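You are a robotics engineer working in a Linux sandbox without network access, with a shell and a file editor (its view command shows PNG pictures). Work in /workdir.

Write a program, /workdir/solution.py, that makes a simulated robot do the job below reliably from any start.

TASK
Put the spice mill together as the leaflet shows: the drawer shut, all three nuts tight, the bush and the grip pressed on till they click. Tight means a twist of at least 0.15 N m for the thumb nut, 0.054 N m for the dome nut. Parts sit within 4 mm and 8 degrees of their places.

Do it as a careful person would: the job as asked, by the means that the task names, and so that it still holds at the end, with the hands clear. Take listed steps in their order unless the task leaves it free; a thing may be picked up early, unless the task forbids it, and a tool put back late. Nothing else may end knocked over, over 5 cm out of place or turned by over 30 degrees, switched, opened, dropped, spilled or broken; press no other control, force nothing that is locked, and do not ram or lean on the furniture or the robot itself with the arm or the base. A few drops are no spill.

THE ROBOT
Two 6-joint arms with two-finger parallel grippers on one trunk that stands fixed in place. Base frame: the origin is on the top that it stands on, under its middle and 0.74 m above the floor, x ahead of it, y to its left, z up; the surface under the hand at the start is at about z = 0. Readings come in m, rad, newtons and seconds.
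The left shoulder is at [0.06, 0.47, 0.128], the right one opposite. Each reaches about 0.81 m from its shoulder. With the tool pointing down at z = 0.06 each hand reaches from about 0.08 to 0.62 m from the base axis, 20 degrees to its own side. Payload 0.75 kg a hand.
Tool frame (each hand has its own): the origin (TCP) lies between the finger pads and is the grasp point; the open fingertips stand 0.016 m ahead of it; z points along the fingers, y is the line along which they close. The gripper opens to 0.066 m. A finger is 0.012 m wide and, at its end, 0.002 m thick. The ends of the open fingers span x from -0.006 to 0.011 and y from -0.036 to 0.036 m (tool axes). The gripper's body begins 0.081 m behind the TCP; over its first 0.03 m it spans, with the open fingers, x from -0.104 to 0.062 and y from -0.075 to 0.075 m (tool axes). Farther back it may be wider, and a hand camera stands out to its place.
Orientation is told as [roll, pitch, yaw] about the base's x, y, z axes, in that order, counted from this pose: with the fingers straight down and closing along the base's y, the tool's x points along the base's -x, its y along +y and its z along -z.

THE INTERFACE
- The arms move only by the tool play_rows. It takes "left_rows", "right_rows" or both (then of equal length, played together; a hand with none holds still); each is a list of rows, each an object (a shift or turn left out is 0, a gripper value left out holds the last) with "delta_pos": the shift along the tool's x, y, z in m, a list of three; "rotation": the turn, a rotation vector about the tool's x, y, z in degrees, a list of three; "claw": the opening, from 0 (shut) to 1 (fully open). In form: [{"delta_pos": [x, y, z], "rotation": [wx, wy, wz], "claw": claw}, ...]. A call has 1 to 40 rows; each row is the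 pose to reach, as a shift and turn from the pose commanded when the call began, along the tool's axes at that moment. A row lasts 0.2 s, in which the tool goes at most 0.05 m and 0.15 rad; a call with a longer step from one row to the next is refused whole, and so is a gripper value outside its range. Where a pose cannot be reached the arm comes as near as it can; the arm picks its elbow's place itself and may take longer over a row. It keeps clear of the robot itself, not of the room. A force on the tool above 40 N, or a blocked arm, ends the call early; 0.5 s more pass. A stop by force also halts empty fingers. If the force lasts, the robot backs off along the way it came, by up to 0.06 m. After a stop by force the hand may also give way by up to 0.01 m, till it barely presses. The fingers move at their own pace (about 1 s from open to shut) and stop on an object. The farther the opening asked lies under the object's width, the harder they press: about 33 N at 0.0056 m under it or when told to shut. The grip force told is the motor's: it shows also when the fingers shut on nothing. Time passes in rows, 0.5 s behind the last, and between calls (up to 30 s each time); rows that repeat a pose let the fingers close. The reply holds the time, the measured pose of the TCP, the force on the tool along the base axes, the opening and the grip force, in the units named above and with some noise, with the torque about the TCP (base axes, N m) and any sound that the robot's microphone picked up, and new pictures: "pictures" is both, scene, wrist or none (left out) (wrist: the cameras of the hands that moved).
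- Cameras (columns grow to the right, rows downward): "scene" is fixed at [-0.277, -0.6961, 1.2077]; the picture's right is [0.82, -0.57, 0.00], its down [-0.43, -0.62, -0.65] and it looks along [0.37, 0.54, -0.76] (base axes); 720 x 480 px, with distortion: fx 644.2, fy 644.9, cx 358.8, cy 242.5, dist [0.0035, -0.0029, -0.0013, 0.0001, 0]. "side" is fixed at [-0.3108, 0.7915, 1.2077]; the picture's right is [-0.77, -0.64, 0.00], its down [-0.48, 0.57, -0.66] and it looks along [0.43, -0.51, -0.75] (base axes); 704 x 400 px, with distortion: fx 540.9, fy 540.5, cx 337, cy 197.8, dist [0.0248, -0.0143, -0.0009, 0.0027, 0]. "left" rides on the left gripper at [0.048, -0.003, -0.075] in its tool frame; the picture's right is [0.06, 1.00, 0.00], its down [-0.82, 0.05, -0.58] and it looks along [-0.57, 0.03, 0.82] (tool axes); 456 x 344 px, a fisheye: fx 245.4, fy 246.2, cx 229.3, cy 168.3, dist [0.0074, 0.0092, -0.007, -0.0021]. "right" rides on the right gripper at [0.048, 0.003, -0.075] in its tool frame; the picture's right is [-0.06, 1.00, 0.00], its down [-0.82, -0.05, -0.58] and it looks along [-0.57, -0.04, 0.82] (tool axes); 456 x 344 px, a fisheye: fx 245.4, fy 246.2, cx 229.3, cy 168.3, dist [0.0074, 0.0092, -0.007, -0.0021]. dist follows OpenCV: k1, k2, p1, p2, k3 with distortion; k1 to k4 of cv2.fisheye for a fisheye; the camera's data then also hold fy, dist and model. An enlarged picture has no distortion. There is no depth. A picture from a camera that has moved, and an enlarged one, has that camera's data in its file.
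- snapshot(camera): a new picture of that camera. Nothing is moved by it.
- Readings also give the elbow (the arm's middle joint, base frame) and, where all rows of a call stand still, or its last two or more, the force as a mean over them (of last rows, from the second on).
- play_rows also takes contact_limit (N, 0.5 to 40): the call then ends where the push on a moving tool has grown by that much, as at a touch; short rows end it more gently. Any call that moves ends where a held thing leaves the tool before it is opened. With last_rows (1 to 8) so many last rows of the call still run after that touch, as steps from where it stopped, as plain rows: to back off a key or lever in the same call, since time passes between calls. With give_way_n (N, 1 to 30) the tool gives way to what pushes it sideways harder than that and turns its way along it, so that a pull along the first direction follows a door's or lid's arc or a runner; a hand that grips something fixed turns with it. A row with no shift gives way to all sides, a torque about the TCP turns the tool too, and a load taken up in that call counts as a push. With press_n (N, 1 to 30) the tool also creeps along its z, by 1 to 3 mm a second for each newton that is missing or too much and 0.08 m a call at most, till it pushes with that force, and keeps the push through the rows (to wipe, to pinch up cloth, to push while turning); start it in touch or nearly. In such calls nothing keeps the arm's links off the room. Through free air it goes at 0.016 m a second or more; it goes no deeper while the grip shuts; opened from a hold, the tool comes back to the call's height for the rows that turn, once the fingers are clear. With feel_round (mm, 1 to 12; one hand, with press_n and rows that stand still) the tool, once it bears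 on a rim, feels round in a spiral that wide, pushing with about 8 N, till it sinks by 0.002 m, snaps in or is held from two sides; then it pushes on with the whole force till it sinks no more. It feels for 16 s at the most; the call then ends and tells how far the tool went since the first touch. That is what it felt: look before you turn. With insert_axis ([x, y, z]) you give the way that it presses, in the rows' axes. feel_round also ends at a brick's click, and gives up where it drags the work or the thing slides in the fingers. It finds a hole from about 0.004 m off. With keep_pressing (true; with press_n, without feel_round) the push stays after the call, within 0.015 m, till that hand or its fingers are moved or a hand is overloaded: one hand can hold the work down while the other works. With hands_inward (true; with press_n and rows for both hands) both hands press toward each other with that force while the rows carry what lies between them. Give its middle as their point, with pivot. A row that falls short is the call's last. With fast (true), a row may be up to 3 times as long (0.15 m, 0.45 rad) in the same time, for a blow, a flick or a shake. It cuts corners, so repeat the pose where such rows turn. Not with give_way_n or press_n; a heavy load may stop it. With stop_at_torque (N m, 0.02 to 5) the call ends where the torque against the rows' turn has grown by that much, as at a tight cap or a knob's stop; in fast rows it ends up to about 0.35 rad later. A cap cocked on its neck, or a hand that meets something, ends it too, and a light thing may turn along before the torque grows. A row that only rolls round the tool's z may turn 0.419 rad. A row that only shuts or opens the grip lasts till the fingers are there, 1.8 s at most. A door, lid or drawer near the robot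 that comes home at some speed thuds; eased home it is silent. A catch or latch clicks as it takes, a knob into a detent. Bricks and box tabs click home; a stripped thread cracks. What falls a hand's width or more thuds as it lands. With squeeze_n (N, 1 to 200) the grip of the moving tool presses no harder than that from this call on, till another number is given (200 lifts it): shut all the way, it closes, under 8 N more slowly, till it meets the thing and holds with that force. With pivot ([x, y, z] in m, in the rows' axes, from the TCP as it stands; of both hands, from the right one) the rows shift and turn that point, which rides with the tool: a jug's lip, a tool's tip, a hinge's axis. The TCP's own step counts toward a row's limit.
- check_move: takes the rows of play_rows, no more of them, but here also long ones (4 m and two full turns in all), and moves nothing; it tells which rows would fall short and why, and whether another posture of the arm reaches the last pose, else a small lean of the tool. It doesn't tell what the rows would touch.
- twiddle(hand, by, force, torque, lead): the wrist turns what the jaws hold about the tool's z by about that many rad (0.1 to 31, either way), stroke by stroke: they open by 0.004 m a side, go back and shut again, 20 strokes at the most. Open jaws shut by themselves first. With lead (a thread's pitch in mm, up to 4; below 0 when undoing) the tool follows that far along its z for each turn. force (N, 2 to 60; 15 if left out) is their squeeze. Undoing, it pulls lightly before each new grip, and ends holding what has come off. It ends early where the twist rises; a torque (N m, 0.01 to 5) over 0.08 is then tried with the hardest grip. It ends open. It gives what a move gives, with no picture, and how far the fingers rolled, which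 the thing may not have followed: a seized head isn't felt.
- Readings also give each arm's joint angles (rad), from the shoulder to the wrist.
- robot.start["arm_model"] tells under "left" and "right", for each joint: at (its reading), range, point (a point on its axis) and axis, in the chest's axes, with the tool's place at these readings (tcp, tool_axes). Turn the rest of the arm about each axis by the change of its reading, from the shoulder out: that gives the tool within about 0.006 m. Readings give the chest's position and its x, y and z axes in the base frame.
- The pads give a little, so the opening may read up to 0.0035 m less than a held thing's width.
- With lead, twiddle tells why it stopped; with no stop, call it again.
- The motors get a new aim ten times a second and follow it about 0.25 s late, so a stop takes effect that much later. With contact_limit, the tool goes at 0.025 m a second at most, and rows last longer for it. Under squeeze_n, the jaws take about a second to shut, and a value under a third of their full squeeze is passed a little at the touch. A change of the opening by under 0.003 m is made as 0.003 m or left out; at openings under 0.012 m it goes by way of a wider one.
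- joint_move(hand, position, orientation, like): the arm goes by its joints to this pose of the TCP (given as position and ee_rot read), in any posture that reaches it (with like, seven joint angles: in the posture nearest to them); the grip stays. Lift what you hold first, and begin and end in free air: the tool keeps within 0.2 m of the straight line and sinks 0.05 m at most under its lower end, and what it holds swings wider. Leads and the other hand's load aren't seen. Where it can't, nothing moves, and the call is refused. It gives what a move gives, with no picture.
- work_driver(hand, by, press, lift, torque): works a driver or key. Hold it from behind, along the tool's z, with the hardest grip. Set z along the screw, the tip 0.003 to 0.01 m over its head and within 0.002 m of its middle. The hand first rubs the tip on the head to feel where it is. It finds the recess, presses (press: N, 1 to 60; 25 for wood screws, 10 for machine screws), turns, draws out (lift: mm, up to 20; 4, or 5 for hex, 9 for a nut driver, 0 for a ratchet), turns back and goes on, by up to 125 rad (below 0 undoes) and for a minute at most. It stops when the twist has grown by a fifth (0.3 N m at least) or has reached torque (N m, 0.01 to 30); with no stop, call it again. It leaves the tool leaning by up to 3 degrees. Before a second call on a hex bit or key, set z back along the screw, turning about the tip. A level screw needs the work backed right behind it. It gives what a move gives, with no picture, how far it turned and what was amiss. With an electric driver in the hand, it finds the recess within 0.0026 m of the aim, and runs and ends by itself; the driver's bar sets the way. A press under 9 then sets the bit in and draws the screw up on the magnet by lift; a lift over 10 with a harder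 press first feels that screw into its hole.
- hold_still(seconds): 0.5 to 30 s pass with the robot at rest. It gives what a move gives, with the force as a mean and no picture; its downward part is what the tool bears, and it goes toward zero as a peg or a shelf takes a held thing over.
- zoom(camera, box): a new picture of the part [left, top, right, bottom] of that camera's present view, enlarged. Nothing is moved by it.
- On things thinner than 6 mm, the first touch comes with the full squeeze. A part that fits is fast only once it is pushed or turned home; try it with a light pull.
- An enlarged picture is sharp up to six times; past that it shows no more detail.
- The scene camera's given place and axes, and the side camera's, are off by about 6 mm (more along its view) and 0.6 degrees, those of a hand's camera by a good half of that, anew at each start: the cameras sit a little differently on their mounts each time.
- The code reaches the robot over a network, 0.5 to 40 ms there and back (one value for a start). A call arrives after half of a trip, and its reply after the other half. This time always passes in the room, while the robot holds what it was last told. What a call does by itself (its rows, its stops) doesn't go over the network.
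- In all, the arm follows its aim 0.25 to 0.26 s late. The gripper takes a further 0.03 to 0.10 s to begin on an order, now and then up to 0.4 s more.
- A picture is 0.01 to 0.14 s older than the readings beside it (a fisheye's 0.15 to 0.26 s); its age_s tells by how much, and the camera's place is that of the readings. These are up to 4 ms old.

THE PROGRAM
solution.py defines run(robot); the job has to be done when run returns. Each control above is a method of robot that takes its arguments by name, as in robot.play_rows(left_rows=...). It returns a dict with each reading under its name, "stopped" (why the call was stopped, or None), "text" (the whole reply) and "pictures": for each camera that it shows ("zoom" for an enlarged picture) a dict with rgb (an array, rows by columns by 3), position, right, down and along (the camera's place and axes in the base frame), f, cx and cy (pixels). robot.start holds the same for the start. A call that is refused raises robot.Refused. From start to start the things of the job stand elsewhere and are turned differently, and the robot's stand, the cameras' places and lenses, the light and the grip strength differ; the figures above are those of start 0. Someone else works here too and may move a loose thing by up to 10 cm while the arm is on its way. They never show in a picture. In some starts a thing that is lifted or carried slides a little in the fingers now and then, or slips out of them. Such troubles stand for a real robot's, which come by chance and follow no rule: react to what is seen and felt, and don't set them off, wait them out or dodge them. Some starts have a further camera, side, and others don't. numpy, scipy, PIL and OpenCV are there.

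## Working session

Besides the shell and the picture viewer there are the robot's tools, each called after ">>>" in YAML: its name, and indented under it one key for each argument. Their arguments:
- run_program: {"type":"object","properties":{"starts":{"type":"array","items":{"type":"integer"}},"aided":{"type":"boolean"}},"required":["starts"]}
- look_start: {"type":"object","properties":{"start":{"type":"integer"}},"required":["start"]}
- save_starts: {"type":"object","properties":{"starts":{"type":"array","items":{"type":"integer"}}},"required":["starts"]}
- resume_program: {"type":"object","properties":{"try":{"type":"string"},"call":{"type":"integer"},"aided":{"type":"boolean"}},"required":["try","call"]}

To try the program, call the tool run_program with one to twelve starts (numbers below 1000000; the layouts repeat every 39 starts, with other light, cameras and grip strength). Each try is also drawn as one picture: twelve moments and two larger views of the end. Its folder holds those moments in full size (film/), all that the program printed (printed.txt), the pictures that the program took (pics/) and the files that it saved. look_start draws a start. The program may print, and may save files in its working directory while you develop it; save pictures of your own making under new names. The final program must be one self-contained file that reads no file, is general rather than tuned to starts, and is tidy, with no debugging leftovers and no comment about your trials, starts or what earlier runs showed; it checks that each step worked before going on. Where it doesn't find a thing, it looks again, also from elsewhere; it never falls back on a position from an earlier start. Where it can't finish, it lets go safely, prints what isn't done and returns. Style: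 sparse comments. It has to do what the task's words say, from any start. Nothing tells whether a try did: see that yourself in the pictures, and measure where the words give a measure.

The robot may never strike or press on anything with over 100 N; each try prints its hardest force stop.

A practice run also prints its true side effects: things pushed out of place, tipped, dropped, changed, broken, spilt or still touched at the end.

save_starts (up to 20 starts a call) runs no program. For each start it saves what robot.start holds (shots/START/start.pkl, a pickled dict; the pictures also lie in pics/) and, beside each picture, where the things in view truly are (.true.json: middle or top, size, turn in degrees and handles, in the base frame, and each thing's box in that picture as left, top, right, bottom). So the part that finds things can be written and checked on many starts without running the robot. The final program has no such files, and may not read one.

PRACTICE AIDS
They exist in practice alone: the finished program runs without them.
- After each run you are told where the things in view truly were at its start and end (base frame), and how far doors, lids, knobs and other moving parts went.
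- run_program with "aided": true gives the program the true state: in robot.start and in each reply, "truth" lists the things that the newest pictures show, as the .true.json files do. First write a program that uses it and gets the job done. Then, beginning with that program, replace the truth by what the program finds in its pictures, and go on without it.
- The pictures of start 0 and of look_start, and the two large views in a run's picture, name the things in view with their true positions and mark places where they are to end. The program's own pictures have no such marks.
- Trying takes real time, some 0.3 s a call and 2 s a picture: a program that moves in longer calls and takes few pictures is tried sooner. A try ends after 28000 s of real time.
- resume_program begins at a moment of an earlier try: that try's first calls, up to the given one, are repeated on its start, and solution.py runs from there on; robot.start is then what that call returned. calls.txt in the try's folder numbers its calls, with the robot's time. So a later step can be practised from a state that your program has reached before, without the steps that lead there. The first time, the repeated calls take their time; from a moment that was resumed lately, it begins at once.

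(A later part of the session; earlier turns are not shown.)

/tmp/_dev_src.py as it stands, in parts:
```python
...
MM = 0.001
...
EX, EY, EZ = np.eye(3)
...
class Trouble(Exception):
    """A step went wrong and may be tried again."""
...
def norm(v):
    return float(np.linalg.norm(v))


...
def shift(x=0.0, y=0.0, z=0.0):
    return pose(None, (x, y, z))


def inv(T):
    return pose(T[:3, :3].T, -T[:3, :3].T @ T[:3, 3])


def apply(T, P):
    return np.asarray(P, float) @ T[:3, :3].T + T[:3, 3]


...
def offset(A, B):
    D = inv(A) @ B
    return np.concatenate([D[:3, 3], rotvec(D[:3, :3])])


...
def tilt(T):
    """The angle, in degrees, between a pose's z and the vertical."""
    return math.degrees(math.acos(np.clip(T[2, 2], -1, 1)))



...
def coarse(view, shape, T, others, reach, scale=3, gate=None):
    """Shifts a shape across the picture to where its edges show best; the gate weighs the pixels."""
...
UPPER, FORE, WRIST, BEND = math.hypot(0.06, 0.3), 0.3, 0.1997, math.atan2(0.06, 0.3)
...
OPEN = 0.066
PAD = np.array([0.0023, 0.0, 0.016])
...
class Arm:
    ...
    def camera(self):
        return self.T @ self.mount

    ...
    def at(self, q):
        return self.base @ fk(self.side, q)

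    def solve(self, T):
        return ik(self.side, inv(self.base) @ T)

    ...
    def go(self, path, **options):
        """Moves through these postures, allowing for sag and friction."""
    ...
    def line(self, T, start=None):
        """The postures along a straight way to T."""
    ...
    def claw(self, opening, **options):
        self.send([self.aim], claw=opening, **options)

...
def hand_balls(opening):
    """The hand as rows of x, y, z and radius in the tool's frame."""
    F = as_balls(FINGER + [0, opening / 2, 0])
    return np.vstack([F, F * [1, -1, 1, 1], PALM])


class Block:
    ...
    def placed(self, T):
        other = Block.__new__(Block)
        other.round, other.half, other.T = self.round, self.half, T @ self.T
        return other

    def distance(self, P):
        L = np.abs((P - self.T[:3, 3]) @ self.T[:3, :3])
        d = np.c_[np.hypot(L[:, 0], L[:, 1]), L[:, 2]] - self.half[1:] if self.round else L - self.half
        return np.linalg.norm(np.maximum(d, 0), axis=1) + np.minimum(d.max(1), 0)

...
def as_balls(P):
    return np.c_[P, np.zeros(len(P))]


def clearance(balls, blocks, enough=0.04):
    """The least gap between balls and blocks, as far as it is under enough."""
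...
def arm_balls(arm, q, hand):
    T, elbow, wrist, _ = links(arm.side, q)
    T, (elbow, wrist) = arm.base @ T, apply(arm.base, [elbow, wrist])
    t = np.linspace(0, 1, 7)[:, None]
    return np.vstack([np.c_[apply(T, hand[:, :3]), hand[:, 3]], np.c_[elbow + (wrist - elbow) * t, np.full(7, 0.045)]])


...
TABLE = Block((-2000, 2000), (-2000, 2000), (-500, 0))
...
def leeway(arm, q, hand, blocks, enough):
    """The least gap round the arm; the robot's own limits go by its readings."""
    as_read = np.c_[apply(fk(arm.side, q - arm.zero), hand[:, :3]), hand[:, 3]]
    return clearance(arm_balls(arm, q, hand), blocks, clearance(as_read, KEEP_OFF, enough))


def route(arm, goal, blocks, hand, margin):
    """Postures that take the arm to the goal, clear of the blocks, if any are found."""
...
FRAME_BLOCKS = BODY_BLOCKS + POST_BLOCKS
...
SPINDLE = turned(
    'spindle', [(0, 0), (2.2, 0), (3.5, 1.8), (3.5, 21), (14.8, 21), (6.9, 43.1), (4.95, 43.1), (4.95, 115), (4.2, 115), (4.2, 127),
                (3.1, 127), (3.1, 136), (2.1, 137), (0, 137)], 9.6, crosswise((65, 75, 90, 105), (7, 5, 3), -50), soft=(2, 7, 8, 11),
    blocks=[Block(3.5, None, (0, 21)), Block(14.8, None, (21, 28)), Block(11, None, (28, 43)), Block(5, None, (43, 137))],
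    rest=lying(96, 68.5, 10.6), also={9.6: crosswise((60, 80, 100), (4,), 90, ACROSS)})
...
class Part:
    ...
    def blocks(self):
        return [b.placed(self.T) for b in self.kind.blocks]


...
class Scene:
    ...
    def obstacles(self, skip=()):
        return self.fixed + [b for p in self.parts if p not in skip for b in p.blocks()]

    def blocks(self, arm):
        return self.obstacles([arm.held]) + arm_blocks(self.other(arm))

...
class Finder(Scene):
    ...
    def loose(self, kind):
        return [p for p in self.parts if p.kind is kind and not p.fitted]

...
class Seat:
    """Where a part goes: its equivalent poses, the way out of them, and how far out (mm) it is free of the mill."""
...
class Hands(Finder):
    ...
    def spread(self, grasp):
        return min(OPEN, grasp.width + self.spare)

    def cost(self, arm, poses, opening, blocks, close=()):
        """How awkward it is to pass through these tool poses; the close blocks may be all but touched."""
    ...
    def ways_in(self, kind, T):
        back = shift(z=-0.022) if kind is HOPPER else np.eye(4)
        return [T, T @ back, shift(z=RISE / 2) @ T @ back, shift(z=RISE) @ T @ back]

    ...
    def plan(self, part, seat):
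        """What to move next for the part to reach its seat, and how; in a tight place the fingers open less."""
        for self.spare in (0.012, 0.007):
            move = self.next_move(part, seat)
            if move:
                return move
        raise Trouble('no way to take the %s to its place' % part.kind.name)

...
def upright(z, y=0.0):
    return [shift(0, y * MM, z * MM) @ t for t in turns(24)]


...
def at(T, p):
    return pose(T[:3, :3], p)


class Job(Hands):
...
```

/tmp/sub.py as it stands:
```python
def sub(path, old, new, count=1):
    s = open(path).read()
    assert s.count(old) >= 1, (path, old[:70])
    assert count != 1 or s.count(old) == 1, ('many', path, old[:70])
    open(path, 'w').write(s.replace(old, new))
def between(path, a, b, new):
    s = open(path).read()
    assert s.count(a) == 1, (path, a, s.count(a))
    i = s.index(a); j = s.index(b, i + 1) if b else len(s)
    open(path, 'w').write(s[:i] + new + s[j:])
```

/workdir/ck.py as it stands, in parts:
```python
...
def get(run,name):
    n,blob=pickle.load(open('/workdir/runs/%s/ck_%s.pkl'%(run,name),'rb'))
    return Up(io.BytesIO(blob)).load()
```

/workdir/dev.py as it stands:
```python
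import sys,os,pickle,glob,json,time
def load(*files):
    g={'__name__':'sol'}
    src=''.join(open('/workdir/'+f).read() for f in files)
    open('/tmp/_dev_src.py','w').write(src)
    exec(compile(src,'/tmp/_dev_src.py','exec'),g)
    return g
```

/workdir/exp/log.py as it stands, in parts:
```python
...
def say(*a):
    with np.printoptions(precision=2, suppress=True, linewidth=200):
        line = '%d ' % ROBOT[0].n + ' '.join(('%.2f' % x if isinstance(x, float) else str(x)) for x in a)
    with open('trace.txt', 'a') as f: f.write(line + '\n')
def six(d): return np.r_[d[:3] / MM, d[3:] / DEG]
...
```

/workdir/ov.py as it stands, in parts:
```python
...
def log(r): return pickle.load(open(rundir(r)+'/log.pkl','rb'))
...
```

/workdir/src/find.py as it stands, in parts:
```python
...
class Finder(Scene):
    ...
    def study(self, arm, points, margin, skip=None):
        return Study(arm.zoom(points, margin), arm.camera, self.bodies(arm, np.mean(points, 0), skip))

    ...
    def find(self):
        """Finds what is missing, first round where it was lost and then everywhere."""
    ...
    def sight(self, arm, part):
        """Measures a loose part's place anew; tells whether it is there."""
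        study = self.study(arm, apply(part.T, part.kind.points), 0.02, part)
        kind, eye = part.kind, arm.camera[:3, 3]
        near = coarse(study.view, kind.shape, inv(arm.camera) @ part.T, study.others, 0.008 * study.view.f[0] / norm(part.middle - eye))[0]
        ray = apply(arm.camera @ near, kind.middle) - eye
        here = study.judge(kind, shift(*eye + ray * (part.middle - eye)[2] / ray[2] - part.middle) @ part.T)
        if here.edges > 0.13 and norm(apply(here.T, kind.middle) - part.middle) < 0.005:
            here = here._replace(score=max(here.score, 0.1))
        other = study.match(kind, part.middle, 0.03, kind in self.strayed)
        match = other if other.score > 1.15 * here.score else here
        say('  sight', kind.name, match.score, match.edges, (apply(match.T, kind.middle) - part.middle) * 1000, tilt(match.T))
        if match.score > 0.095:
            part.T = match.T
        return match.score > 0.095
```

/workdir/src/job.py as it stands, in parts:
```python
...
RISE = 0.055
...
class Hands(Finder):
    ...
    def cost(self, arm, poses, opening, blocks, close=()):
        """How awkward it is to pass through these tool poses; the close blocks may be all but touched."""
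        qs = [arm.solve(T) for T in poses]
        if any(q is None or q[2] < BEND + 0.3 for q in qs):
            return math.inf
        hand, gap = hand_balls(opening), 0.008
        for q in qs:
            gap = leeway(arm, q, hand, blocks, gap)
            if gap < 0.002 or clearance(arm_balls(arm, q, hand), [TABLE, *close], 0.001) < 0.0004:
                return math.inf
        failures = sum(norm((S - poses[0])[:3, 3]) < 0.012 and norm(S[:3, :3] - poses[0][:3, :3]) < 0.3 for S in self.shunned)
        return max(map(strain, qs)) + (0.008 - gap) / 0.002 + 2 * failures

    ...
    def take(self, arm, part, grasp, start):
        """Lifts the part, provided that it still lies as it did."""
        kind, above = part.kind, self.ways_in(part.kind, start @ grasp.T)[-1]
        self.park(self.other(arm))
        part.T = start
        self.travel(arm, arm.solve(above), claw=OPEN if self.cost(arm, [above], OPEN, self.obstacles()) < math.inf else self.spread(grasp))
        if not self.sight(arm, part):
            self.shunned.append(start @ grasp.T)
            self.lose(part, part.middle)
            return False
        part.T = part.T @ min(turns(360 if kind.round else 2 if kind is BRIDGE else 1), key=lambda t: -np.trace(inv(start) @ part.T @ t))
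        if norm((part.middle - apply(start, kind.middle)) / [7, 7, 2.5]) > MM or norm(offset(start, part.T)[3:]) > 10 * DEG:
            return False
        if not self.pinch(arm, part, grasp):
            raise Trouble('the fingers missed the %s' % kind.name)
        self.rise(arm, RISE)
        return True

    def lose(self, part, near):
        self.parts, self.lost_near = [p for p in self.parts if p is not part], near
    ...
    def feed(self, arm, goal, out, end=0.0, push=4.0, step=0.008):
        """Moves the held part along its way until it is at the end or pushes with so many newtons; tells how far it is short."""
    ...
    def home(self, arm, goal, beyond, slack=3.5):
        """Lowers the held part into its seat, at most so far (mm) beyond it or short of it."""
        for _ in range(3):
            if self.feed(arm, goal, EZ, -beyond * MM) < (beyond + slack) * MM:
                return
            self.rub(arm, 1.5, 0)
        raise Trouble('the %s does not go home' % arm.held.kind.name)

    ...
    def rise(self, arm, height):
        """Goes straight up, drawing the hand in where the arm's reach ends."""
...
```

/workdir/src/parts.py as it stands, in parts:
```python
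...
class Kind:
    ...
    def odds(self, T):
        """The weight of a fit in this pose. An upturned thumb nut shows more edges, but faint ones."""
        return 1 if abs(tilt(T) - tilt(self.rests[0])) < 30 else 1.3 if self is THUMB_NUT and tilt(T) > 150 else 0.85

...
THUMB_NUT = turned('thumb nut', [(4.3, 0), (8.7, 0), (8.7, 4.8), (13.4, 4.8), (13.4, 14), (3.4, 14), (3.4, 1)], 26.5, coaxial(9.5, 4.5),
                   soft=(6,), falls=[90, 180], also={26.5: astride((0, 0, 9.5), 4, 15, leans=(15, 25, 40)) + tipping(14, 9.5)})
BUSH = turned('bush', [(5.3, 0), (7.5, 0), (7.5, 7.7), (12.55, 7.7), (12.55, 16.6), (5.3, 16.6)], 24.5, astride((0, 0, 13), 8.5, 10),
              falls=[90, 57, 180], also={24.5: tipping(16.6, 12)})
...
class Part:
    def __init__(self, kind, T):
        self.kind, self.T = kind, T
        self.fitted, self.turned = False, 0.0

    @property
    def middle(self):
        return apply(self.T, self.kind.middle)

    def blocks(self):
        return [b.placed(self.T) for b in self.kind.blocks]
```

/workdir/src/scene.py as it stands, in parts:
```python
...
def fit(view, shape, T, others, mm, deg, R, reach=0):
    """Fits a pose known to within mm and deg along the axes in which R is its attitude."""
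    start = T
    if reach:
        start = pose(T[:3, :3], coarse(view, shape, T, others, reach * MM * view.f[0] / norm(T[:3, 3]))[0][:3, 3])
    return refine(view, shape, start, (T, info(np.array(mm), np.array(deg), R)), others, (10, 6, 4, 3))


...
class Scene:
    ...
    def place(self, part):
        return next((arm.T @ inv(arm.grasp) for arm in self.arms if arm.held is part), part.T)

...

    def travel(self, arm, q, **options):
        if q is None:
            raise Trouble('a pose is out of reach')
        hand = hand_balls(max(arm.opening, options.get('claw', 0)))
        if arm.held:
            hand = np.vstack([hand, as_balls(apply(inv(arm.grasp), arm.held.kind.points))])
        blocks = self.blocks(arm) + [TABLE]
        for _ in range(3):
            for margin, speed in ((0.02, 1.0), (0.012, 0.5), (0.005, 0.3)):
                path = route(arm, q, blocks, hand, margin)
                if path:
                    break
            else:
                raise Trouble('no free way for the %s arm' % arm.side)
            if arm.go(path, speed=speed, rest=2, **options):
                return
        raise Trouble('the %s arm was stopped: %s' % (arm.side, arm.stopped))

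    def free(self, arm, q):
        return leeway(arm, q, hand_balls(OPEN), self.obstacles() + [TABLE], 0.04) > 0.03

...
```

```bash
cd /workdir && cat t81.py ck.py exp/dev.py exp/log.py; sed -n 1,200p runs/038_start71/trace.txt | grep -n -i -E "step|STOP|trouble|plan|sight" | head -40
```

```text
from ov import *
import io
def job_of(run,i):
    class Up(pickle.Unpickler):
        def persistent_load(self,pid): return PID(pid)
    return None
for run,a,b in (('038_start67',906,912),('038_start71',281,292)):
    for e in log(run):
        if e['tag']=='move' and a<=e['n']<=b:
            T=e['T']; print(run[-2:],e['n'],e['side'],'tip',apply(T,PAD)*1000,'z',T[:3,2],'F',e['f'],'open %.0f'%(e['opening']*1000 if 'opening' in e else e.get('open',0)*1000),'q',e['read'],(e['stopped'] or '')[:20])
"""from ck import * ; job = get('018_start2','left_nut')"""
from dev import *
import types, io
g=load('src/geo.py','src/vis.py','src/arm.py','src/room.py','src/parts.py','src/scene.py','src/find.py','src/job.py','src/steps.py')
globals().update({k:v for k,v in g.items() if k!='__name__'})
m=types.ModuleType('sol'); m.__dict__.update(g); sys.modules['sol']=m
np.set_printoptions(linewidth=200,suppress=True,precision=2)
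class Up(pickle.Unpickler):
    def persistent_load(self,i): return [None,*KINDS,*FRAME_BLOCKS,*FIXTURES][i]
def get(run,name):
    n,blob=pickle.load(open('/workdir/runs/%s/ck_%s.pkl'%(run,name),'rb'))
    return Up(io.BytesIO(blob)).load()


@hook(Finder, 'identify')
def _(old, self, arm, P, least):
    p = old(self, arm, P, least)
    say('  blob', P.mean(0)[:2] * 1000, *([p.kind.name, p.middle * 1000] if p else []))
    return p
@hook(Finder, 'look')
def _(old, self, arm, least):
    old(self, arm, least); say('  look', arm.side, [k.name[:3] for k in self.missing()])
@hook(Hands, 'check_hold')
def _(old, self, arm, *a, **k):
    G0 = arm.grasp
    s = old(self, arm, *a, **k)
    say('  hold', s, 'open', arm.opening * 1000, six(offset(inv(G0), inv(arm.grasp))))
    return s
@hook(Hands, 'plan')
def _(old, self, part, *a, **k):
    t = time.process_time(); p = old(self, part, *a, **k)
    w = p[1]; say('  plan', p[0].kind.name, '%.1fs' % (time.process_time() - t), w.arm.side, 'final' if p[2] else 'relay', w.cost, w.start[:2, 3] * 1000, w.goal[:2, 3] * 1000, 'lean', [round(math.degrees(math.acos(min(1, -(T @ w.grasp.T)[2, 2])))) for T in (w.start, w.goal)])
    return p
@hook(Hands, 'feed')
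def _(old, self, arm, goal, *a, **k):
    n = ROBOT[0].n; d = old(self, arm, goal, *a, **k)
    say('  feed', ROBOT[0].n - n, 'left', d * 1000, six(offset(goal, self.place(arm.held))), 'F', arm.force)
    return d
@hook(Hands, 'enter')
def _(old, self, arm, mouth, *a, **k):
    say('  enter', mouth[:3, 3] * 1000)
    return old(self, arm, mouth, *a, **k)
@hook(Scene, 'sight_frame')
def _(old, self, arm, p):
    T = old(self, arm, p); say('  frame', list(FITS.values())[-1][4], (apply(T, p) - p) * 1000, six(offset(np.eye(4), T))[3:]); return T
@hook(Scene, 'sight_spindle')
def _(old, self, arm, *a):
    s = old(self, arm, *a); say('  tip', list(FITS.values())[-1][4], self.tip * 1000, self.square.argmax(), [t['yaw'] % 90 for t in ROBOT[0].truth if t['name'] == 'grinding spindle']); return s
@hook(Hands, 'release')
def _(old, self, arm, *a, **k):
    part = arm.held; old(self, arm, *a, **k)
    v = arm.zoom([part.middle], 0.07)
    FITS[(v.pic['n'], 0)] = (v.pic, part.kind.shape, inv(arm.camera) @ part.T, self.bodies(arm, part.middle, part), 0, None, None)
    true_of(self, v.pic, part.kind, part.middle); say('       mine', part.middle * 1000)
@hook(Arm, 'roll')
def _(old, self, *a, **k):
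    ok = old(self, *a, **k)
    if 'squeeze_n' in k: say('  roll', ok, self.wound, 'M', self.torque[2], 'F', self.force, 'tip', apply(self.T, PAD * [0, 0, 1]) * 1000, self.opening * 1000)
    return ok
@hook(Job, 'let_go')
def _(old, self):
    arm, nut = self.nut; old(self); peek(self, arm, nut.T, nut.kind)
@hook(Hands, 'press')
def _(old, self, part, *a):
    ok = old(self, part, *a); peek(self, min(self.arms, key=lambda a: norm(a.T[:2, 3])), part.T, part.kind); return ok
@hook(Arm, 'take')
def _(old, self, reply):
    old(self, reply)
    if getattr(self, 'carrying', None) and reply[self.side + '_gripper_force'] < 8: say('  SLACK', reply[self.side + '_gripper_force'], self.opening * 1000, self.T[:3, 3] * 1000)
def true_of(self, pic, kind, near):
    for t in pic['truth'] or []:
        if TRUE_NAMES.get(t['name'], [0])[0] is kind and norm(apply(inv(self.W), t['centre']) - near) < 0.08:
            say('  TRUE', t['name'], apply(inv(self.W), t['centre']) * 1000, t['yaw'], t['tilt'], t['foot_top_z'], {k: v for k, v in t.items() if k not in ('name', 'centre', 'yaw', 'tilt', 'foot_top_z', 'size', 'box')} or '')
def peek(self, arm, goal, kind):
    v = arm.zoom([goal[:3, 3]])
    FITS[(v.pic['n'], 0)] = (v.pic, kind.shape, inv(arm.camera) @ goal, [arm.hand()], 0, None, None)
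    true_of(self, v.pic, kind, goal[:3, 3])
@hook(Scene, 'settle_in')
def _(old, job):
    old(job)
    m = inv(job.origin)[:3, 3]; job.W = shift(round((m[0] - 0.035) / 0.05) * 0.05 + 0.035, round(m[1] / 0.05) * 0.05)
    say('mill', job.W[:2, 3], six(offset(job.W, inv(job.origin))), [max(a.misfits) for a in job.arms])
@hook(Finder, 'survey')
def _(old, job):
    old(job)
    for p in true_parts(ROBOT[0].start.get('truth') or [], job.W):
        d = min([norm(p.middle - q.middle) for q in job.parts if q.kind is p.kind] or [1])
        if d > 0.006: say('MISPLACED', p.kind.name, d)
def run(robot):
    ROBOT[0] = robot = Proxy(robot)
    try:
        job, begin = (restore(RESUME[0]), int(RESUME[1])) if RESUME else (Job(robot), 0)
        for i, name in list(enumerate(Job.STEPS))[begin:]:
            if i: checkpoint(job, '%d' % i, name)
            job.attempt(getattr(job, name))
            if name == LAST: break
        checkpoint(job, 'end', 'DONE')
    except Exception:
        say('FAILED', traceback.format_exc()[-700:])
    dump()


import pickle, time, sys, types, traceback, base64, zlib, io
LOG, FITS, NOTE = [], {}, ['']
class Proxy:
    def __init__(self, robot, n=0):
        self.r, self.n, self.start, self.Refused, self.truth, self.t = robot, n, robot.start, robot.Refused, None, robot.start['t']
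    def __getattr__(self, name):
        def call(**k):
            out = getattr(self.r, name)(**k)
            self.n += 1
            self.t = out.get('t', self.t)
            if out.get('truth'): self.truth = out['truth']
            for p in (out.get('pictures') or {}).values():
                p['n'], p['truth'] = self.n, out.get('truth')
            if out.get('stopped'): say('STOP', name, out['stopped'])
            for line in out['text'].split('\n'):
                if 'sound' in line or 'heard' in line: say('   ', line)
            LOG.append(dict(tag='call', n=self.n, name=name, text=out['text'], args={a: b for a, b in k.items() if 'rows' not in a}))
            return out
        return call
ROBOT = [None]
def say(*a):
    with np.printoptions(precision=2, suppress=True, linewidth=200):
        line = '%d ' % ROBOT[0].n + ' '.join(('%.2f' % x if isinstance(x, float) else str(x)) for x in a)
    with open('trace.txt', 'a') as f: f.write(line + '\n')
def six(d): return np.r_[d[:3] / MM, d[3:] / DEG]
def hook(cls, name):
    def deco(f):
        old = getattr(cls, name)
        setattr(cls, name, lambda *a, **k: f(old, *a, **k))
    return deco
@hook(Arm, 'send')
def _(old, self, aims, *a, **k):
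    before = self.read.copy()
    ok = old(self, aims, *a, **k)
    LOG.append(dict(tag='move', n=ROBOT[0].n, side=self.side, before=before, read=self.read.copy(), sent=self.sent.copy(), t=ROBOT[0].t, f=self.force, tq=self.torque, opening=self.opening,
                    stopped=self.stopped, zero=self.zero.copy(), T=self.T, held=self.held and (self.held.kind.name, self.T @ inv(self.grasp))))
    return ok
@hook(Arm, 'settle')
def _(old, self, T, point=PAD, *a, **k):
    n, e0 = ROBOT[0].n, self.error(T, point)[0] / MM
    ok = old(self, T, point, *a, **k)
    say('  settle', ok, ROBOT[0].n - n, e0, '->', six(np.r_[self.error(T, point)]))
    return ok
@hook(Arm, 'calibrate')
def _(old, self, nominal):
    self.misfits = old(self, nominal)
    return self.misfits
@hook(View, '__init__')
def _(old, self, pic):
    old(self, pic); self.pic = pic
_refine = refine
def refine(view, shape, T, prior, others=(), *a, **k):
    out = _refine(view, shape, T, prior, others, *a, **k)
    key = (view.pic['n'], id(shape) if not k.get('only') else 0)
    if key not in FITS or out[2] > FITS[key][4] :
        FITS[key] = (view.pic, shape, out[0], others, out[2], prior, T)
    return out
_mod = types.ModuleType('sol'); sys.modules['sol'] = _mod
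def register():
    for k, v in list(globals().items()):
        if isinstance(v, type) and v.__module__ == globals().get('__name__'):
            v.__module__ = 'sol'; setattr(_mod, k, v)
def shared():
    return [ROBOT[0], *KINDS, *FRAME_BLOCKS, *FIXTURES]
class Pk(pickle.Pickler):
    def persistent_id(self, o):
        return next((i for i, s in enumerate(self.S) if o is s), None) if isinstance(o, (Proxy, Kind, Block)) else None
class Up(pickle.Unpickler):
    def persistent_load(self, i): return shared()[i]
def checkpoint(job, name, title=''):
    register()
    for a in job.arms: a.wide.maps = {}; a.wide.smooth = a.wide.log = None
    f = io.BytesIO(); p = Pk(f); p.S = shared(); p.dump(job)
    pickle.dump((ROBOT[0].n, f.getvalue()), open('ck_%s.pkl' % name, 'wb'))
    say('==', name, title, 't', ROBOT[0].t)
def restore(path):
    register()
    n, blob = pickle.load(open(path, 'rb'))
    ROBOT[0].n = n
    job = Up(io.BytesIO(blob)).load()
    return job
def dump():
    register()
    pickle.dump(LOG, open('log.pkl', 'wb'))
    pickle.dump(FITS, open('fits.pkl', 'wb'))
TRUE_NAMES = {'mill drawer': (DRAWER, -0.0288), 'grinding spindle': (SPINDLE, 0), 'grinding ring': (RING, 0), 'brass hopper': (HOPPER, 0), 'mill bridge': (BRIDGE, 0),
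              'thumb nut': (THUMB_NUT, 0), 'nylon bush': (BUSH, 0), 'spacer': (SPACER, 0), 'notched collar': (COLLAR, 0), 'mill crank': (CRANK, -0.039),
              'dome nut': (DOME_NUT, 0), 'crank grip': (GRIP, 0), 'spindle block': (WOOD, 0)}
66:210   plan drawer 0.2s left final 0.23 [-154.86  242.56] [-83.   0.] lean [10, 10]
67:213   sight drawer 0.36 0.36 [0.26 1.72 0.6 ] 0.07
86:288   plan spindle 7.8s left relay 7.44 [ 46.7  118.47] [-194.78  -70.47] lean [32, 29]
87:289 STOP play_rows stopped in row 8 (left hand): the force on the tool passed its limit at 49 N (the readings are from after the stop); the commanded pose is now the measured one
88:291 STOP play_rows stopped in row 6 (left hand): the force on the tool passed its limit at 40 N (the readings are from after the stop); the commanded pose is now the measured one
89:295   sight spindle 0.30 0.30 [-0.6   1.91 -0.17] 96.04
96:313   plan spindle 8.0s right final 1.82 [-193.71  -71.38] [0. 0.] lean [46, 50]
97:317   sight spindle 0.37 0.37 [ 0.91 -2.98  0.08] 95.99
111:360   plan ring 1.0s right final 0.13 [-173.39  152.78] [0. 0.] lean [25, 25]
112:363   sight ring 0.15 0.23 [-1.43  1.55  0.04] 0.04
129:398   plan hopper 0.6s left final 0.01 [-23.33 462.84] [0. 0.] lean [32, 32]
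130:402   sight hopper 0.15 0.30 [-1.32  0.81  0.05] 0.05
148:440   plan bridge 0.2s right final 0.34 [-208.47   23.91] [0. 0.] lean [20, 20]
149:444   sight bridge 0.20 0.21 [-1.13  1.53  0.24] 0.02
166:484   plan thumb nut 3.9s right relay 0.00 [  59.89 -160.38] [-243.63  -58.65] lean [0, 0]
167:487   sight thumb nut 0.42 0.43 [ 0.92 -0.53 -0.01] 0.00
174:512   plan thumb nut 1.2s left final 0.00 [-244.51  -59.14] [ 0. 62.] lean [0, 0]
175:516   sight thumb nut 0.43 0.47 [ 0.24 -0.44 -0.01] 0.00
197:568 STOP play_rows stopped in row 19 (left hand): the torque grew by the amount asked; the commanded pose is now the measured one
200:574 STOP play_rows stopped in row 12 (left hand): the torque grew by the amount asked; the commanded pose is now the measured one
```

```bash
cd /workdir && cat > t82.py <<'EOF'
from ck import *
import ov
job=get('038_start71','4')
arm=job.arms[0]
L=[e for e in ov.log('038_start71') if e['tag']=='move' and 285<=e['n']<=296]
for e in L: print(e['n'],e['side'],apply(e['T'],PAD)*1000,e['opening'],e['read'],e['sent'],e['stopped'] and e['stopped'][:30])
print('now',arm.q, apply(arm.T,PAD)*1000)
seat=Seat(upright(56),40)
part,way,final=job.plan(job.loose(SPINDLE)[0],seat)
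above=job.ways_in(SPINDLE,way.start@way.grasp.T)[-1]
q=arm.solve(above); print(q, apply(above,PAD)*1000)
op=OPEN if job.cost(arm,[above],OPEN,job.obstacles())<math.inf else job.spread(way.grasp)
print(op)
hand=hand_balls(max(arm.opening,op)); blocks=job.blocks(arm)+[TABLE]
for margin in (0.02,0.012,0.005):
    path=route(arm,q,blocks,hand,margin); print(margin,path)
    if path:
        a=arm.q
        for b in path:
            for t in np.linspace(0,1,21):
                qq=a+(b-a)*t
                print('   ',apply(arm.at(qq),PAD)*1000,'%.1f'%(1000*leeway(arm,qq,hand,blocks,0.04)))
            a=b
        break
EOF
OMP_NUM_THREADS=1 python3 t82.py
```

```text
286 left [-67.95  -1.86  91.26] 0.0659 [ 1.29  0.54  1.23 -0.38  1.32  1.31] [ 1.29  0.51  1.22 -0.38  1.32  1.31] None
290 left [-14.99  65.06 103.47] 0.0273 [0.98 0.45 1.31 0.01 1.37 1.21] [0.98 0.43 1.3  0.01 1.36 1.2 ] stopped in row 8 (left hand): 
292 left [-20.21  57.67 110.28] 0.025 [0.85 0.42 1.4  0.37 1.29 1.09] [0.85 0.4  1.4  0.37 1.29 1.09] stopped in row 6 (left hand): 
293 left [-12.24 102.68  63.51] 0.0221 [0.71 0.49 1.5  0.5  1.34 0.65] [0.71 0.49 1.48 0.51 1.35 0.65] None
296 left [-11.94 102.48  63.62] 0.0221 [0.71 0.49 1.5  0.5  1.34 0.66] [0.71 0.49 1.48 0.51 1.35 0.65] None
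now [ 1.29  0.54  1.23 -0.33  1.3   1.33] [-68.03  -2.52  92.37]Traceback (most recent call last):
  File "/workdir/t82.py", line 9, in <module>
    part,way,final=job.plan(job.loose(SPINDLE)[0],seat)
                   ~~~~~~~~^^^^^^^^^^^^^^^^^^^^^^^^^^^^
  File "/tmp/_dev_src.py", line 1644, in plan
    raise Trouble('no way to take the %s to its place' % part.kind.name)
sol.Trouble: no way to take the spindle to its place
```

```bash
cd /workdir && sed -i 's/^import ov$//; s/^L=\[e for e in ov.*$//; s/^for e in L.*$//' t82.py && OMP_NUM_THREADS=1 python3 t82.py
```

```text
now [ 1.29  0.54  1.23 -0.33  1.3   1.33] [-68.03  -2.52  92.37]
[0.71 0.49 1.49 0.56 1.33 0.67] [-12.75 102.22  63.11]
0.0216
0.02 [array([ 1.29,  0.52,  1.15, -0.32,  1.39,  1.3 ]), array([0.77, 0.43, 1.39, 0.14, 1.4 , 1.25]), array([0.71, 0.49, 1.49, 0.56, 1.33, 0.67])]
    [-68.03  -2.52  92.37] 7.7
    [-68.    -2.57  93.87] 9.0
    [-67.97  -2.62  95.36] 10.3
    [-67.95  -2.66  96.86] 11.5
    [-67.93  -2.69  98.36] 12.9
    [-67.91  -2.72  99.86] 14.2
    [-67.9   -2.74 101.36] 15.6
    [-67.89  -2.76 102.86] 17.0
    [-67.88  -2.78 104.36] 18.4
    [-67.88  -2.79 105.86] 19.9
    [-67.87  -2.79 107.36] 21.3
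    [-67.88  -2.79 108.86] 22.8
    [-67.88  -2.78 110.36] 24.2
    [-67.89  -2.76 111.86] 25.7
    [-67.9   -2.74 113.36] 27.1
    [-67.91  -2.72 114.86] 28.5
    [-67.93  -2.69 116.36] 29.9
    [-67.95  -2.66 117.86] 31.3
    [-67.97  -2.62 119.37] 32.7
    [-68.    -2.57 120.87] 34.1
    [-68.03  -2.52 122.37] 35.6
    [-68.03  -2.52 122.37] 35.6
    [-61.06   4.59 119.64] 30.6
    [-54.35  11.75 117.03] 27.0
    [-47.91  18.96 114.53] 24.6
    [-41.71  26.19 112.16] 19.4
    [-35.77  33.45 109.9 ] 15.3
    [-30.06  40.73 107.76] 12.1
    [-24.59  48.   105.74] 9.7
    [-19.35  55.27 103.83] 7.9
    [-14.32  62.53 102.05] 6.5
    [ -9.51  69.76 100.39] 8.5
    [-4.91 76.97 98.84] 9.8
    [-0.49 84.14 97.42] 5.2
    [ 3.73 91.27 96.12] 2.2
    [ 7.78 98.35 94.93] 1.5
    [ 11.65 105.38  93.87] 4.9
    [ 15.37 112.36  92.92] 4.3
    [ 18.93 119.27  92.09] 7.3
    [ 22.36 126.13  91.38] 13.7
    [ 25.65 132.92  90.78] 20.2
    [ 28.81 139.65  90.3 ] 26.7
    [ 28.81 139.65  90.3 ] 26.7
    [ 26.21 137.85  88.14] 24.3
    [ 23.64 136.04  86.07] 22.0
    [ 21.12 134.22  84.09] 19.8
    [ 18.64 132.39  82.2 ] 17.7
    [ 16.21 130.55  80.4 ] 15.7
    [ 13.83 128.71  78.7 ] 13.6
    [ 11.5  126.85  77.07] 11.5
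    [  9.23 124.98  75.54] 9.5
    [  7.02 123.11  74.08] 7.6
    [  4.87 121.23  72.71] 5.8
    [  2.78 119.34  71.42] 4.0
    [  0.76 117.45  70.21] 2.4
    [ -1.19 115.55  69.07] 1.2
    [ -3.07 113.65  68.01] -0.5
    [ -4.88 111.75  67.03] -2.2
    [ -6.61 109.84  66.11] -3.9
    [ -8.26 107.93  65.26] -4.9
    [ -9.84 106.03  64.48] -4.8
    [-11.34 104.12  63.76] -4.9
    [-12.75 102.22  63.11] -5.0
```

```bash
cd /workdir && grep -n -A14 "== 15" runs/038_start67/trace.txt | cut -c1-200; OMP_NUM_THREADS=1 python3 t81.py | head -8; cat > t83.py <<'EOF'
from ck import *
job=get('038_start67','15')
arm=job.arms[0]
LOG=pickle.load(open('runs/038_start67/log.pkl','rb'))
L=[e for e in LOG if e['tag']=='move' and 905<=e['n']<=912]
for e in L:
    q=e['read']+e['zero']
    balls=arm_balls(arm,q,hand_balls(e['opening']))
    out=[]
    for name,bs in [('frame',FRAME_BLOCKS)]+[(p.kind.name,p.blocks()) for p in job.parts]:
        for i,b in enumerate(bs):
            d=b.distance(balls[:,:3])-balls[:,3]
            k=d.argmin()
            if d[k]<0.02: out.append((round(d[k]*1000,1),name,i,(apply(inv(arm.at(q)),balls[k,:3])*1000).round(),balls[k,3]*1000))
    print(e['n'],apply(e['T'],PAD)*1000,e['T'][:3,0],e['f']); 
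    for o in sorted(out,key=first)[:5]: print('    ',o)
for e in LOG:
    if e['tag']=='call' and e['n'] in (909,): print(e['text'])
EOF
OMP_NUM_THREADS=1 python3 t83.py
```

```text
302:886 == 15 dome_nut t 1156.70
303-886   plan dome nut 0.6s left final 4.26 [ 28.96 117.32] [0. 0.] lean [5, 5]
304-889   sight dome nut 0.28 0.38 [-1.17 -0.81 -0.01] 0.01
305-892   settle True 1 [-0.66 -1.41 -2.04] -> [ 1.06 -0.1  -0.95 -0.15 -0.12  0.6 ]
306-907   settle True 14 [-1.07 -0.95  0.45] -> [ 0.39 -0.41  0.36 -0.37 -0.15  1.28]
307-909 STOP play_rows stopped in row 4 (left hand): the force on the tool passed its limit at 52 N (the readings are from after the stop); the commanded pose is now the measured one
308-913   hold? 0.26 0.27 [ 0.12 -0.02 -0.11 -0.08  5.57  0.01]
309-913   hold 0.26 open 20.00 [ 0.12  0.07  0.08 -0.13  0.39 -0.  ]
310-915   tip 0.33 [  0.3   -0.32 193.  ] 62 [62.0]
311-918   settle True 1 [0.18 5.04 6.42] -> [ 0.24  0.34 -0.41  0.06 -0.33 -0.05]
312-932   settle True 11 [1.28 1.34 0.98] -> [0.37 0.42 1.15 0.29 0.05 0.01]
313-934   feed 2 left 8.95 [ 0.23  1.01  8.95 -0.2   0.55 -0.17] F [ 0.7 -3.   7.6]
314-936   feed 1 left 7.02 [ 0.51  1.24  7.02 -0.14  0.49 -0.14] F [ 0.8 -0.6  3.2]
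315-937   roll True 2.49 M 0.01 F [-1.3  1.8 -1.8] tip [ -2.07   0.62 191.12] 21.10
316-937   caught 6.41
67 906 left tip [ 24.77 119.18   2.45] z [ 0.03 -0.06 -1.  ] F [-3.2  7.  -2.1] open 34 q [ 0.65  0.29  1.93  0.09  0.89 -0.46] 
67 907 left tip [ 26.47 118.52   1.88] z [ 0.04 -0.07 -1.  ] F [-5.3  8.5 -3.2] open 34 q [ 0.65  0.29  1.93  0.1   0.88 -0.46] 
67 908 left tip [ 26.62 115.27   1.77] z [ 0.04 -0.08 -1.  ] F [-1.7  4.4 -0.2] open 20 q [ 0.65  0.29  1.93  0.1   0.87 -0.43] 
67 910 left tip [ 20.6  122.64  28.67] z [ 0.01 -0.03 -1.  ] F [-0.2 -0.9 -1.7] open 20 q [ 0.66  0.24  1.89  0.08  1.01 -0.35] stopped in row 4 (le
67 911 left tip [ 16.87 -15.51 224.22] z [ 0.07 -0.07 -1.  ] F [-3.6  4.7 -2.9] open 20 q [0.9  0.4  0.96 0.05 1.71 0.1 ] 
71 281 left tip [-67.68  -0.54  20.18] z [ 0.32  0.01 -0.95] F [-0.5  3.2 -1.5] open 17 q [ 1.29  0.62  1.35 -0.41  1.14  1.38] 
71 282 left tip [-67.56  -1.1   20.28] z [ 0.32  0.01 -0.95] F [ 0.1  0.5 -0.7] open 28 q [ 1.29  0.62  1.35 -0.41  1.14  1.38] 
71 283 left tip [-67.52  -1.81  90.43] z [ 0.32  0.01 -0.95] F [ 0.6 -0.7 -1.9] open 28 q [ 1.29  0.54  1.23 -0.38  1.32  1.31] 
905 [ 24.12 119.08   2.02] [-0.48  0.87 -0.07] [-2.   6.1 -2.9]
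     (np.float64(3.3), 'dome nut', 0, array([-3., 17., 16.]), np.float64(0.0))
     (np.float64(3.5), 'frame', 2, array([-23., -40., -67.]), np.float64(0.0))
     (np.float64(7.8), 'hopper', 2, array([ -86.,    0., -116.]), np.float64(35.0))
     (np.float64(13.0), 'frame', 4, array([ -9., -40., -96.]), np.float64(16.0))
     (np.float64(13.9), 'thumb nut', 0, array([   0.,    0., -135.]), np.float64(40.0))
906 [ 24.77 119.18   2.45] [-0.47  0.88 -0.07] [-3.2  7.  -2.1]
     (np.float64(3.6), 'frame', 2, array([-24., -40., -54.]), np.float64(0.0))
     (np.float64(4.0), 'dome nut', 0, array([-3., 17., 16.]), np.float64(0.0))
     (np.float64(7.4), 'hopper', 2, array([ -86.,    0., -116.]), np.float64(35.0))
     (np.float64(13.4), 'frame', 4, array([ -9., -40., -96.]), np.float64(16.0))
     (np.float64(14.2), 'thumb nut', 0, array([  -0.,    0., -135.]), np.float64(40.0))
907 [ 26.47 118.52   1.88] [-0.48  0.87 -0.08] [-5.3  8.5 -3.2]
     (np.float64(3.6), 'frame', 2, array([-23., -40., -54.]), np.float64(0.0))
     (np.float64(5.2), 'dome nut', 0, array([ 2., 17., 16.]), np.float64(0.0))
     (np.float64(9.0), 'hopper', 2, array([ -86.,    0., -116.]), np.float64(35.0))
     (np.float64(13.0), 'frame', 4, array([ -9., -60., -96.]), np.float64(16.0))
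     (np.float64(14.5), 'bridge', 3, array([ -9., -60., -96.]), np.float64(16.0))
908 [ 26.62 115.27   1.77] [-0.5   0.86 -0.09] [-1.7  4.4 -0.2]
     (np.float64(-2.7), 'dome nut', 0, array([ 2., 11., 10.]), np.float64(0.0))
     (np.float64(3.6), 'frame', 2, array([-24., -33., -54.]), np.float64(0.0))
     (np.float64(10.0), 'frame', 4, array([ -9., -60., -96.]), np.float64(16.0))
     (np.float64(10.1), 'hopper', 2, array([ -86.,   -0., -116.]), np.float64(35.0))
     (np.float64(12.1), 'bridge', 3, array([ -9., -60., -96.]), np.float64(16.0))
910 [ 20.6  122.64  28.67] [-0.56  0.83 -0.03] [-0.2 -0.9 -1.7]
     (np.float64(2.9), 'thumb nut', 0, array([ -9., -60., -96.]), np.float64(16.0))
     (np.float64(5.0), 'bridge', 3, array([ -9., -60., -96.]), np.float64(16.0))
     (np.float64(7.7), 'frame', 2, array([-22., -32., -40.]), np.float64(0.0))
     (np.float64(9.6), 'dome nut', 0, array([ 2., 11., 16.]), np.float64(0.0))
     (np.float64(10.9), 'frame', 4, array([ -9., -60., -96.]), np.float64(16.0))
911 [ 16.87 -15.51 224.22] [-0.71  0.7  -0.09] [-3.6  4.7 -2.9]
t: 1182.5
left_position: [0.3566, 0.2242, 0.0464]
left_ee_rot: [-0.061, -0.023, -0.958]
left_contact_force: [0.4, 0.2, -5.1]
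left_torque: [0.41, -0.01, 0.03]
left_opening: 0.02
left_gripper_force: 32.9
left_joint angles: [0.658, 0.243, 0.0, 1.887, 0.077, 1.011, -0.342]
left_elbow: [0.163, 0.3899, 0.4049]
right_position: [0.2523, -0.4765, 0.2647]
right_ee_rot: [-0.01, 0.023, 0.094]
right_contact_force: [-0.7, -0.1, -0.6]
right_torque: [-0.06, -0.1, -0.02]
right_opening: 0.0308
right_gripper_force: 0.1
right_joint angles: [-0.019, -0.527, 0.0, 1.939, -0.014, 1.751, -0.117]
right_elbow: [-0.039, -0.4681, 0.4171]
left joints allow a turn about the tool's z of: [2.618, -3.316]
chest position: [0.0001, 0.0, 0.1281]
chest axes: [[1.0, 0.0001, -0.0001], [-0.0001, 1.0, 0.0], [0.0001, 0.0, 1.0]]
stops so far: 1, the hardest at 52 N
stopped in row 4 (left hand): the force on the tool passed its limit at 52 N (the readings are from after the stop); the commanded pose is now the measured one
```

```bash
cd /workdir && cp -r src old/src_ctx10 && cat /tmp/sub.py && cat > t84.py <<'EOF'
from ck import *
import glob, time
class Got(Exception): pass
def bring(self,kind,seat): raise Got(kind,seat)
Job.bring=bring; Job.find_crank=lambda s:None
POW=[1,1]
def cost(self, arm, poses, opening, blocks, close=()):
    qs = [arm.solve(T) for T in poses]
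    if any(q is None or q[2] < BEND + 0.3 for q in qs):
        return math.inf
    hand, gap = hand_balls(opening), 0.008
    for q in qs:
        gap = leeway(arm, q, hand, blocks, gap)
        if gap < 0.002 or clearance(arm_balls(arm, q, hand), [TABLE, *close], 0.001) < 0.0004:
            return math.inf
    return max(map(strain, qs)) + POW[1]*((0.008 - gap) / 0.002)**POW[0]
Hands.cost=cost
def gapof(job,part,w):
    blocks=job.obstacles([part]); hand=hand_balls(job.spread(w.grasp))
    return 1000*min(leeway(w.arm,w.arm.solve(T),hand,blocks,0.02) for T in job.ways_in(part.kind,w.start@w.grasp.T))
for d in sorted(glob.glob('runs/%s_start*'%sys.argv[1])):
    run=d[5:]
    for i in (2,4,5,6,7,8,9,10,12,13,14,15,16):
        try: job=get(run,str(i))
        except FileNotFoundError: continue
        try: getattr(job,Job.STEPS[i])()
        except Got as g: kind,seat=g.args
        if not job.loose(kind): continue
        part=min(job.loose(kind), key=lambda p: norm(p.middle - 5 * seat.poses[0][:3, 3]))
        out=[]
        for POW[:] in ((1,1),(2,0.8)):
            t=time.time()
            try:
                p,w,final=job.plan(part,seat)
                out.append('%s %s %s c%.1f gap %.1f lean %d %.0fs'%(p.kind.name,w.arm.side,'final' if final else 'relay',w.cost,gapof(job,p,w),180-tilt(w.start@w.grasp.T),time.time()-t))
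                g=gapof(job,p,w)
            except Trouble as e: out.append(str(e)); g=0
            if g>7.9 and w.cost<3: break
        if len(out)>1 and g<7.9 or len(out)>1 and out[0][:20]!=out[1][:20]: print(run[-3:],i,' | '.join(out),flush=True)
EOF
(OMP_NUM_THREADS=1 timeout 560 python3 t84.py 037 > /tmp/a37.txt 2>&1 &) ; OMP_NUM_THREADS=1 timeout 560 python3 t84.py 038 > /tmp/a38.txt 2>&1; cat /tmp/a37.txt /tmp/a38.txt
```

```text
def sub(path, old, new, count=1):
    s = open(path).read()
    assert s.count(old) >= 1, (path, old[:70])
    assert count != 1 or s.count(old) == 1, ('many', path, old[:70])
    open(path, 'w').write(s.replace(old, new))
def between(path, a, b, new):
    s = open(path).read()
    assert s.count(a) == 1, (path, a, s.count(a))
    i = s.index(a); j = s.index(b, i + 1) if b else len(s)
    open(path, 'w').write(s[:i] + new + s[j:])
102 10 bush right final c3.2 gap 7.1 lean 14 1s | bush right final c2.9 gap 7.1 lean 14 1s
115 7 bridge left final c4.1 gap 5.5 lean 30 0s | bridge left final c4.1 gap 5.5 lean 30 0s
115 14 crank right relay c4.3 gap 5.7 lean 0 0s | crank right relay c4.2 gap 5.7 lean 0 0s
t78 8 thumb nut right relay c1.3 gap 5.7 lean 15 6s | thumb nut right relay c1.2 gap 5.7 lean 15 5s
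t79 4 spindle left final c3.7 gap 7.9 lean 26 10s | spindle left final c3.6 gap 7.9 lean 26 10s
t82 4 spindle left relay c2.0 gap 7.0 lean 0 8s | spindle left relay c1.6 gap 7.0 lean 0 7s
t85 4 spindle left relay c6.2 gap 3.1 lean 13 19s | spindle left relay c8.2 gap 3.4 lean 1 17s
t87 14 crank right final c2.0 gap 7.3 lean 19 0s | crank right final c1.7 gap 7.3 lean 19 0s
t88 4 spindle left final c7.1 gap 2.5 lean 29 7s | spindle left relay c5.6 gap 5.2 lean 18 8s
111 7 bridge left final c4.2 gap 2.9 lean 4 0s | bridge left final c6.8 gap 2.9 lean 4 1s
t56 4 spindle right final c3.1 gap 7.6 lean 45 9s | spindle right final c2.9 gap 7.6 lean 45 8s
t67 15 dome nut left final c4.3 gap 3.5 lean 5 1s | dome nut left final c4.9 gap 7.8 lean 12 1s
t71 4 spindle left relay c7.4 gap 5.7 lean 32 8s | spindle left relay c7.3 gap 5.7 lean 32 8s
t92 4 spindle left final c5.7 gap 11.3 lean 29 8s | spindle left final c5.6 gap 7.0 lean 38 8s
```

```bash
cd /workdir && cat > /tmp/e1.py <<'EOF'
exec(open('/tmp/sub.py').read())
sub('src/parts.py', '''An upturned thumb nut shows more edges, but faint ones."""
        return 1 if abs(tilt(T) - tilt(self.rests[0])) < 30 else 1.3 if self is THUMB_NUT and tilt(T) > 150 else 0.85''',
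 '''Upturned, a thumb nut or bush shows more edges, but faint ones."""
        return 1 if abs(tilt(T) - tilt(self.rests[0])) < 30 else 1.35 if self in (THUMB_NUT, BUSH) and tilt(T) > 150 else 0.85''')
sub('src/job.py', "return max(map(strain, qs)) + (0.008 - gap) / 0.002 + 2 * failures", "return max(map(strain, qs)) + 0.2 * (8 - gap / MM)**2 + 2 * failures")
sub('src/job.py', '''            if self.feed(arm, goal, EZ, -beyond * MM) < (beyond + slack) * MM:
                return
''', '''            if self.feed(arm, goal, EZ, -beyond * MM) < (beyond + slack) * MM and norm((self.place(arm.held) - goal)[:2, 3]) < 0.0065:
                return
''')
sub('src/job.py', '''            raise Trouble('the fingers missed the %s' % kind.name)
        self.rise(arm, RISE)
''', '''            raise Trouble('the fingers missed the %s' % kind.name)
        if part.aloft:
            arm.go(arm.line(shift(*0.025 * part.T[:3, 2]) @ arm.T), speed=0.3)
        self.rise(arm, RISE)
''')
sub('src/parts.py', '''    def blocks(self):
        return [b.placed(self.T) for b in self.kind.blocks]''', '''    @property
    def aloft(self):
        return self.middle[2] > 0.06

    def blocks(self):
        return [b.placed(self.T) for b in self.kind.blocks]''')
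sub('src/find.py', '''        kind, eye = part.kind, arm.camera[:3, 3]
        near = coarse(''', '''        kind, eye = part.kind, arm.camera[:3, 3]
        if part.aloft:
            T, _, score = fit(study.view, kind.shape, inv(arm.camera) @ part.T, study.others, (3, 3, 3), (6, 6, 1), np.eye(3), 8)
            say('  sight aloft', score, six(offset(part.T, arm.camera @ T)))
            part.T = arm.camera @ T
            return score > 0.12
        near = coarse(''')
between('src/scene.py', '    def travel(self, arm, q, **options):', '    def free(self, arm, q):', '''    def travel(self, arm, q, claw=None):
        """Takes the arm round all that is known; the fingers close before it sets off and open once it is there."""
        if q is None:
            raise Trouble('a pose is out of reach')
        if claw is not None and claw < arm.opening - 0.003:
            arm.claw(claw)
        hand = hand_balls(arm.opening)
        if arm.held:
            hand = np.vstack([hand, as_balls(apply(inv(arm.grasp), arm.held.kind.points))])
        blocks = self.blocks(arm) + [TABLE]
        for _ in range(3):
            for margin, speed in ((0.02, 1.0), (0.012, 0.5), (0.005, 0.3)):
                path = route(arm, q, blocks, hand, margin)
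                if path:
                    break
            else:
                raise Trouble('no free way for the %s arm' % arm.side)
            if arm.go(path, speed=speed, rest=2):
                if claw is not None and claw > arm.opening + 0.001:
                    arm.claw(claw)
                return
        raise Trouble('the %s arm was stopped: %s' % (arm.side, arm.stopped))

''')
EOF
python3 /tmp/e1.py && grep -n "travel(" src/*.py exp/*.py | grep -v "def travel" | cut -c1-170 | head -30; grep -n -A12 "== 4" runs/038_start62/trace.txt | cut -c1-170;  grep -n -B8 -A6 "fallen?" runs/038_start62/trace.txt | cut -c1-170
```

```text
src/find.py:290:            self.travel(last, q, claw=OPEN)
src/job.py:173:        self.travel(arm, arm.solve(above), claw=OPEN if self.cost(arm, [above], OPEN, self.obstacles()) < math.inf else self.spread(grasp))
src/job.py:242:        self.travel(arm, min(places, key=first, default=(0, None))[1])
src/job.py:316:        self.travel(arm, arm.solve(shift(z=0.05) @ T), claw=0.03)
src/job.py:339:        self.travel(arm, arm.solve(shift(z=RISE) @ goal @ arm.grasp))
src/scene.py:113:            self.travel(arm, q)
src/scene.py:120:                self.travel(arm, q, claw=OPEN)
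src/scene.py:138:                self.travel(arm, post(arm, heading, 0.22, 0.28, 18))
src/scene.py:146:                self.travel(arm, q)
src/steps.py:89:        self.travel(arm, arm.solve(lifted(drawer.T, 55) @ grasp.T), claw=OPEN)
src/steps.py:205:                self.travel(arm, arm.solve(self.over_nut(arm, centre, 40)), claw=wide)
src/steps.py:304:        self.travel(helper, helper.solve(T @ shift(z=-0.04)), claw=0)
src/steps.py:395:            self.travel(arm, arm.solve(lifted(T, 45)), claw=OPEN)
exp/drop.py:32:                job.travel(arm, next(q for lean in (60, 55, 50, 45, 40, 30, 20) for q in [arm.solve(pose(attitude(arm.heading(p), lean * DEG), p + 0.1 * EZ
exp/e10.py:15:                    job.travel(arm, q)
59:228 == 4 spindle t 312.70
60-228   plan spindle 8.0s right final 3.11 [-176.87  320.97] [0. 0.] lean [48, 50]
61-231   sight spindle 0.33 0.33 [-1.55  0.58 -1.8 ] 96.83
62-236   settle True 3 [-1.32  0.02 -1.56] -> [-0.99  0.69 -0.01  0.6   0.05  0.01]
63-253   settle True 16 [-1.24 -1.94 -7.53] -> [-0.84 -0.08 -1.92 -1.33 -0.1   1.39]
64-258   hold? 0.10 0.24 [  2.28  -0.17   0.6   -0.02 -11.05  -0.03]
65-258   hold 0.24 open 9.00 [ 10.59  -0.22   2.34   0.11 -11.13   0.  ]
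66-260   frame 0.42 [-0.47  0.54 -0.1 ] [-0.01 -0.02  0.02]
67-261   enter [-0.47  0.54 72.9 ]
68-270   settle True 7 [1.57 0.87 1.07] -> [-0.01  0.    1.63  0.31 -0.16  0.31]
69-271   feed 1 left 5.57 [ 0.37 -0.32 -2.43 -0.24  0.26 -0.29] F [-0.3  2.1  4.7]
70-273   feed 1 left 5.28 [ 0.72 -0.6  -2.72 -0.37  0.77 -0.04] F [-0.5  2.2 11.2]
71-276   hold? 0.23 0.21 [ 3.12 -0.18 -0.36 -0.05  0.35 -0.1 ]
96-341   feed 1 left 11.45 [-0.76 -1.05  6.45 -0.74  0.16 -0.28] F [-2.8  0.2  7.7]
97-344   feed 2 left -2.97 [12.62  0.65 -7.96 -0.48 -0.19  1.79] F [-6.4  4.5  7.9]
98-349   TRUE grinding spindle [-24.  28. 105.] 40.00 61 [0.059, 0.152] 
99-349        mine [-10.12   8.44 116.43]
100-352   tip 0.05 [ -0.51   0.56 192.9 ] 0 [40.0]
101-357   tip 0.13 [ -0.51   0.56 192.9 ] 0 [40.0]
102-362   tip 0.04 [ -0.51   0.56 192.9 ] 0 [40.0]
103-367   tip 0.04 [ -0.51   0.56 192.9 ] 0 [40.0]
104:369   fallen? 4 0.54 1.36 60.00
105-369 TROUBLE the spindle has fallen over
106-375   plan spindle 7.8s right final 1.59 [ 15.03 -17.91] [0. 0.] lean [10, 50]
107-378   sight spindle 0.00 0.00 [-0.89 -1.86  0.  ] 60.00
108-384   blob [-272.72   93.96]
109-386   blob [ 59.71 201.4 ]
110-388   blob [-210.86  122.98]
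```

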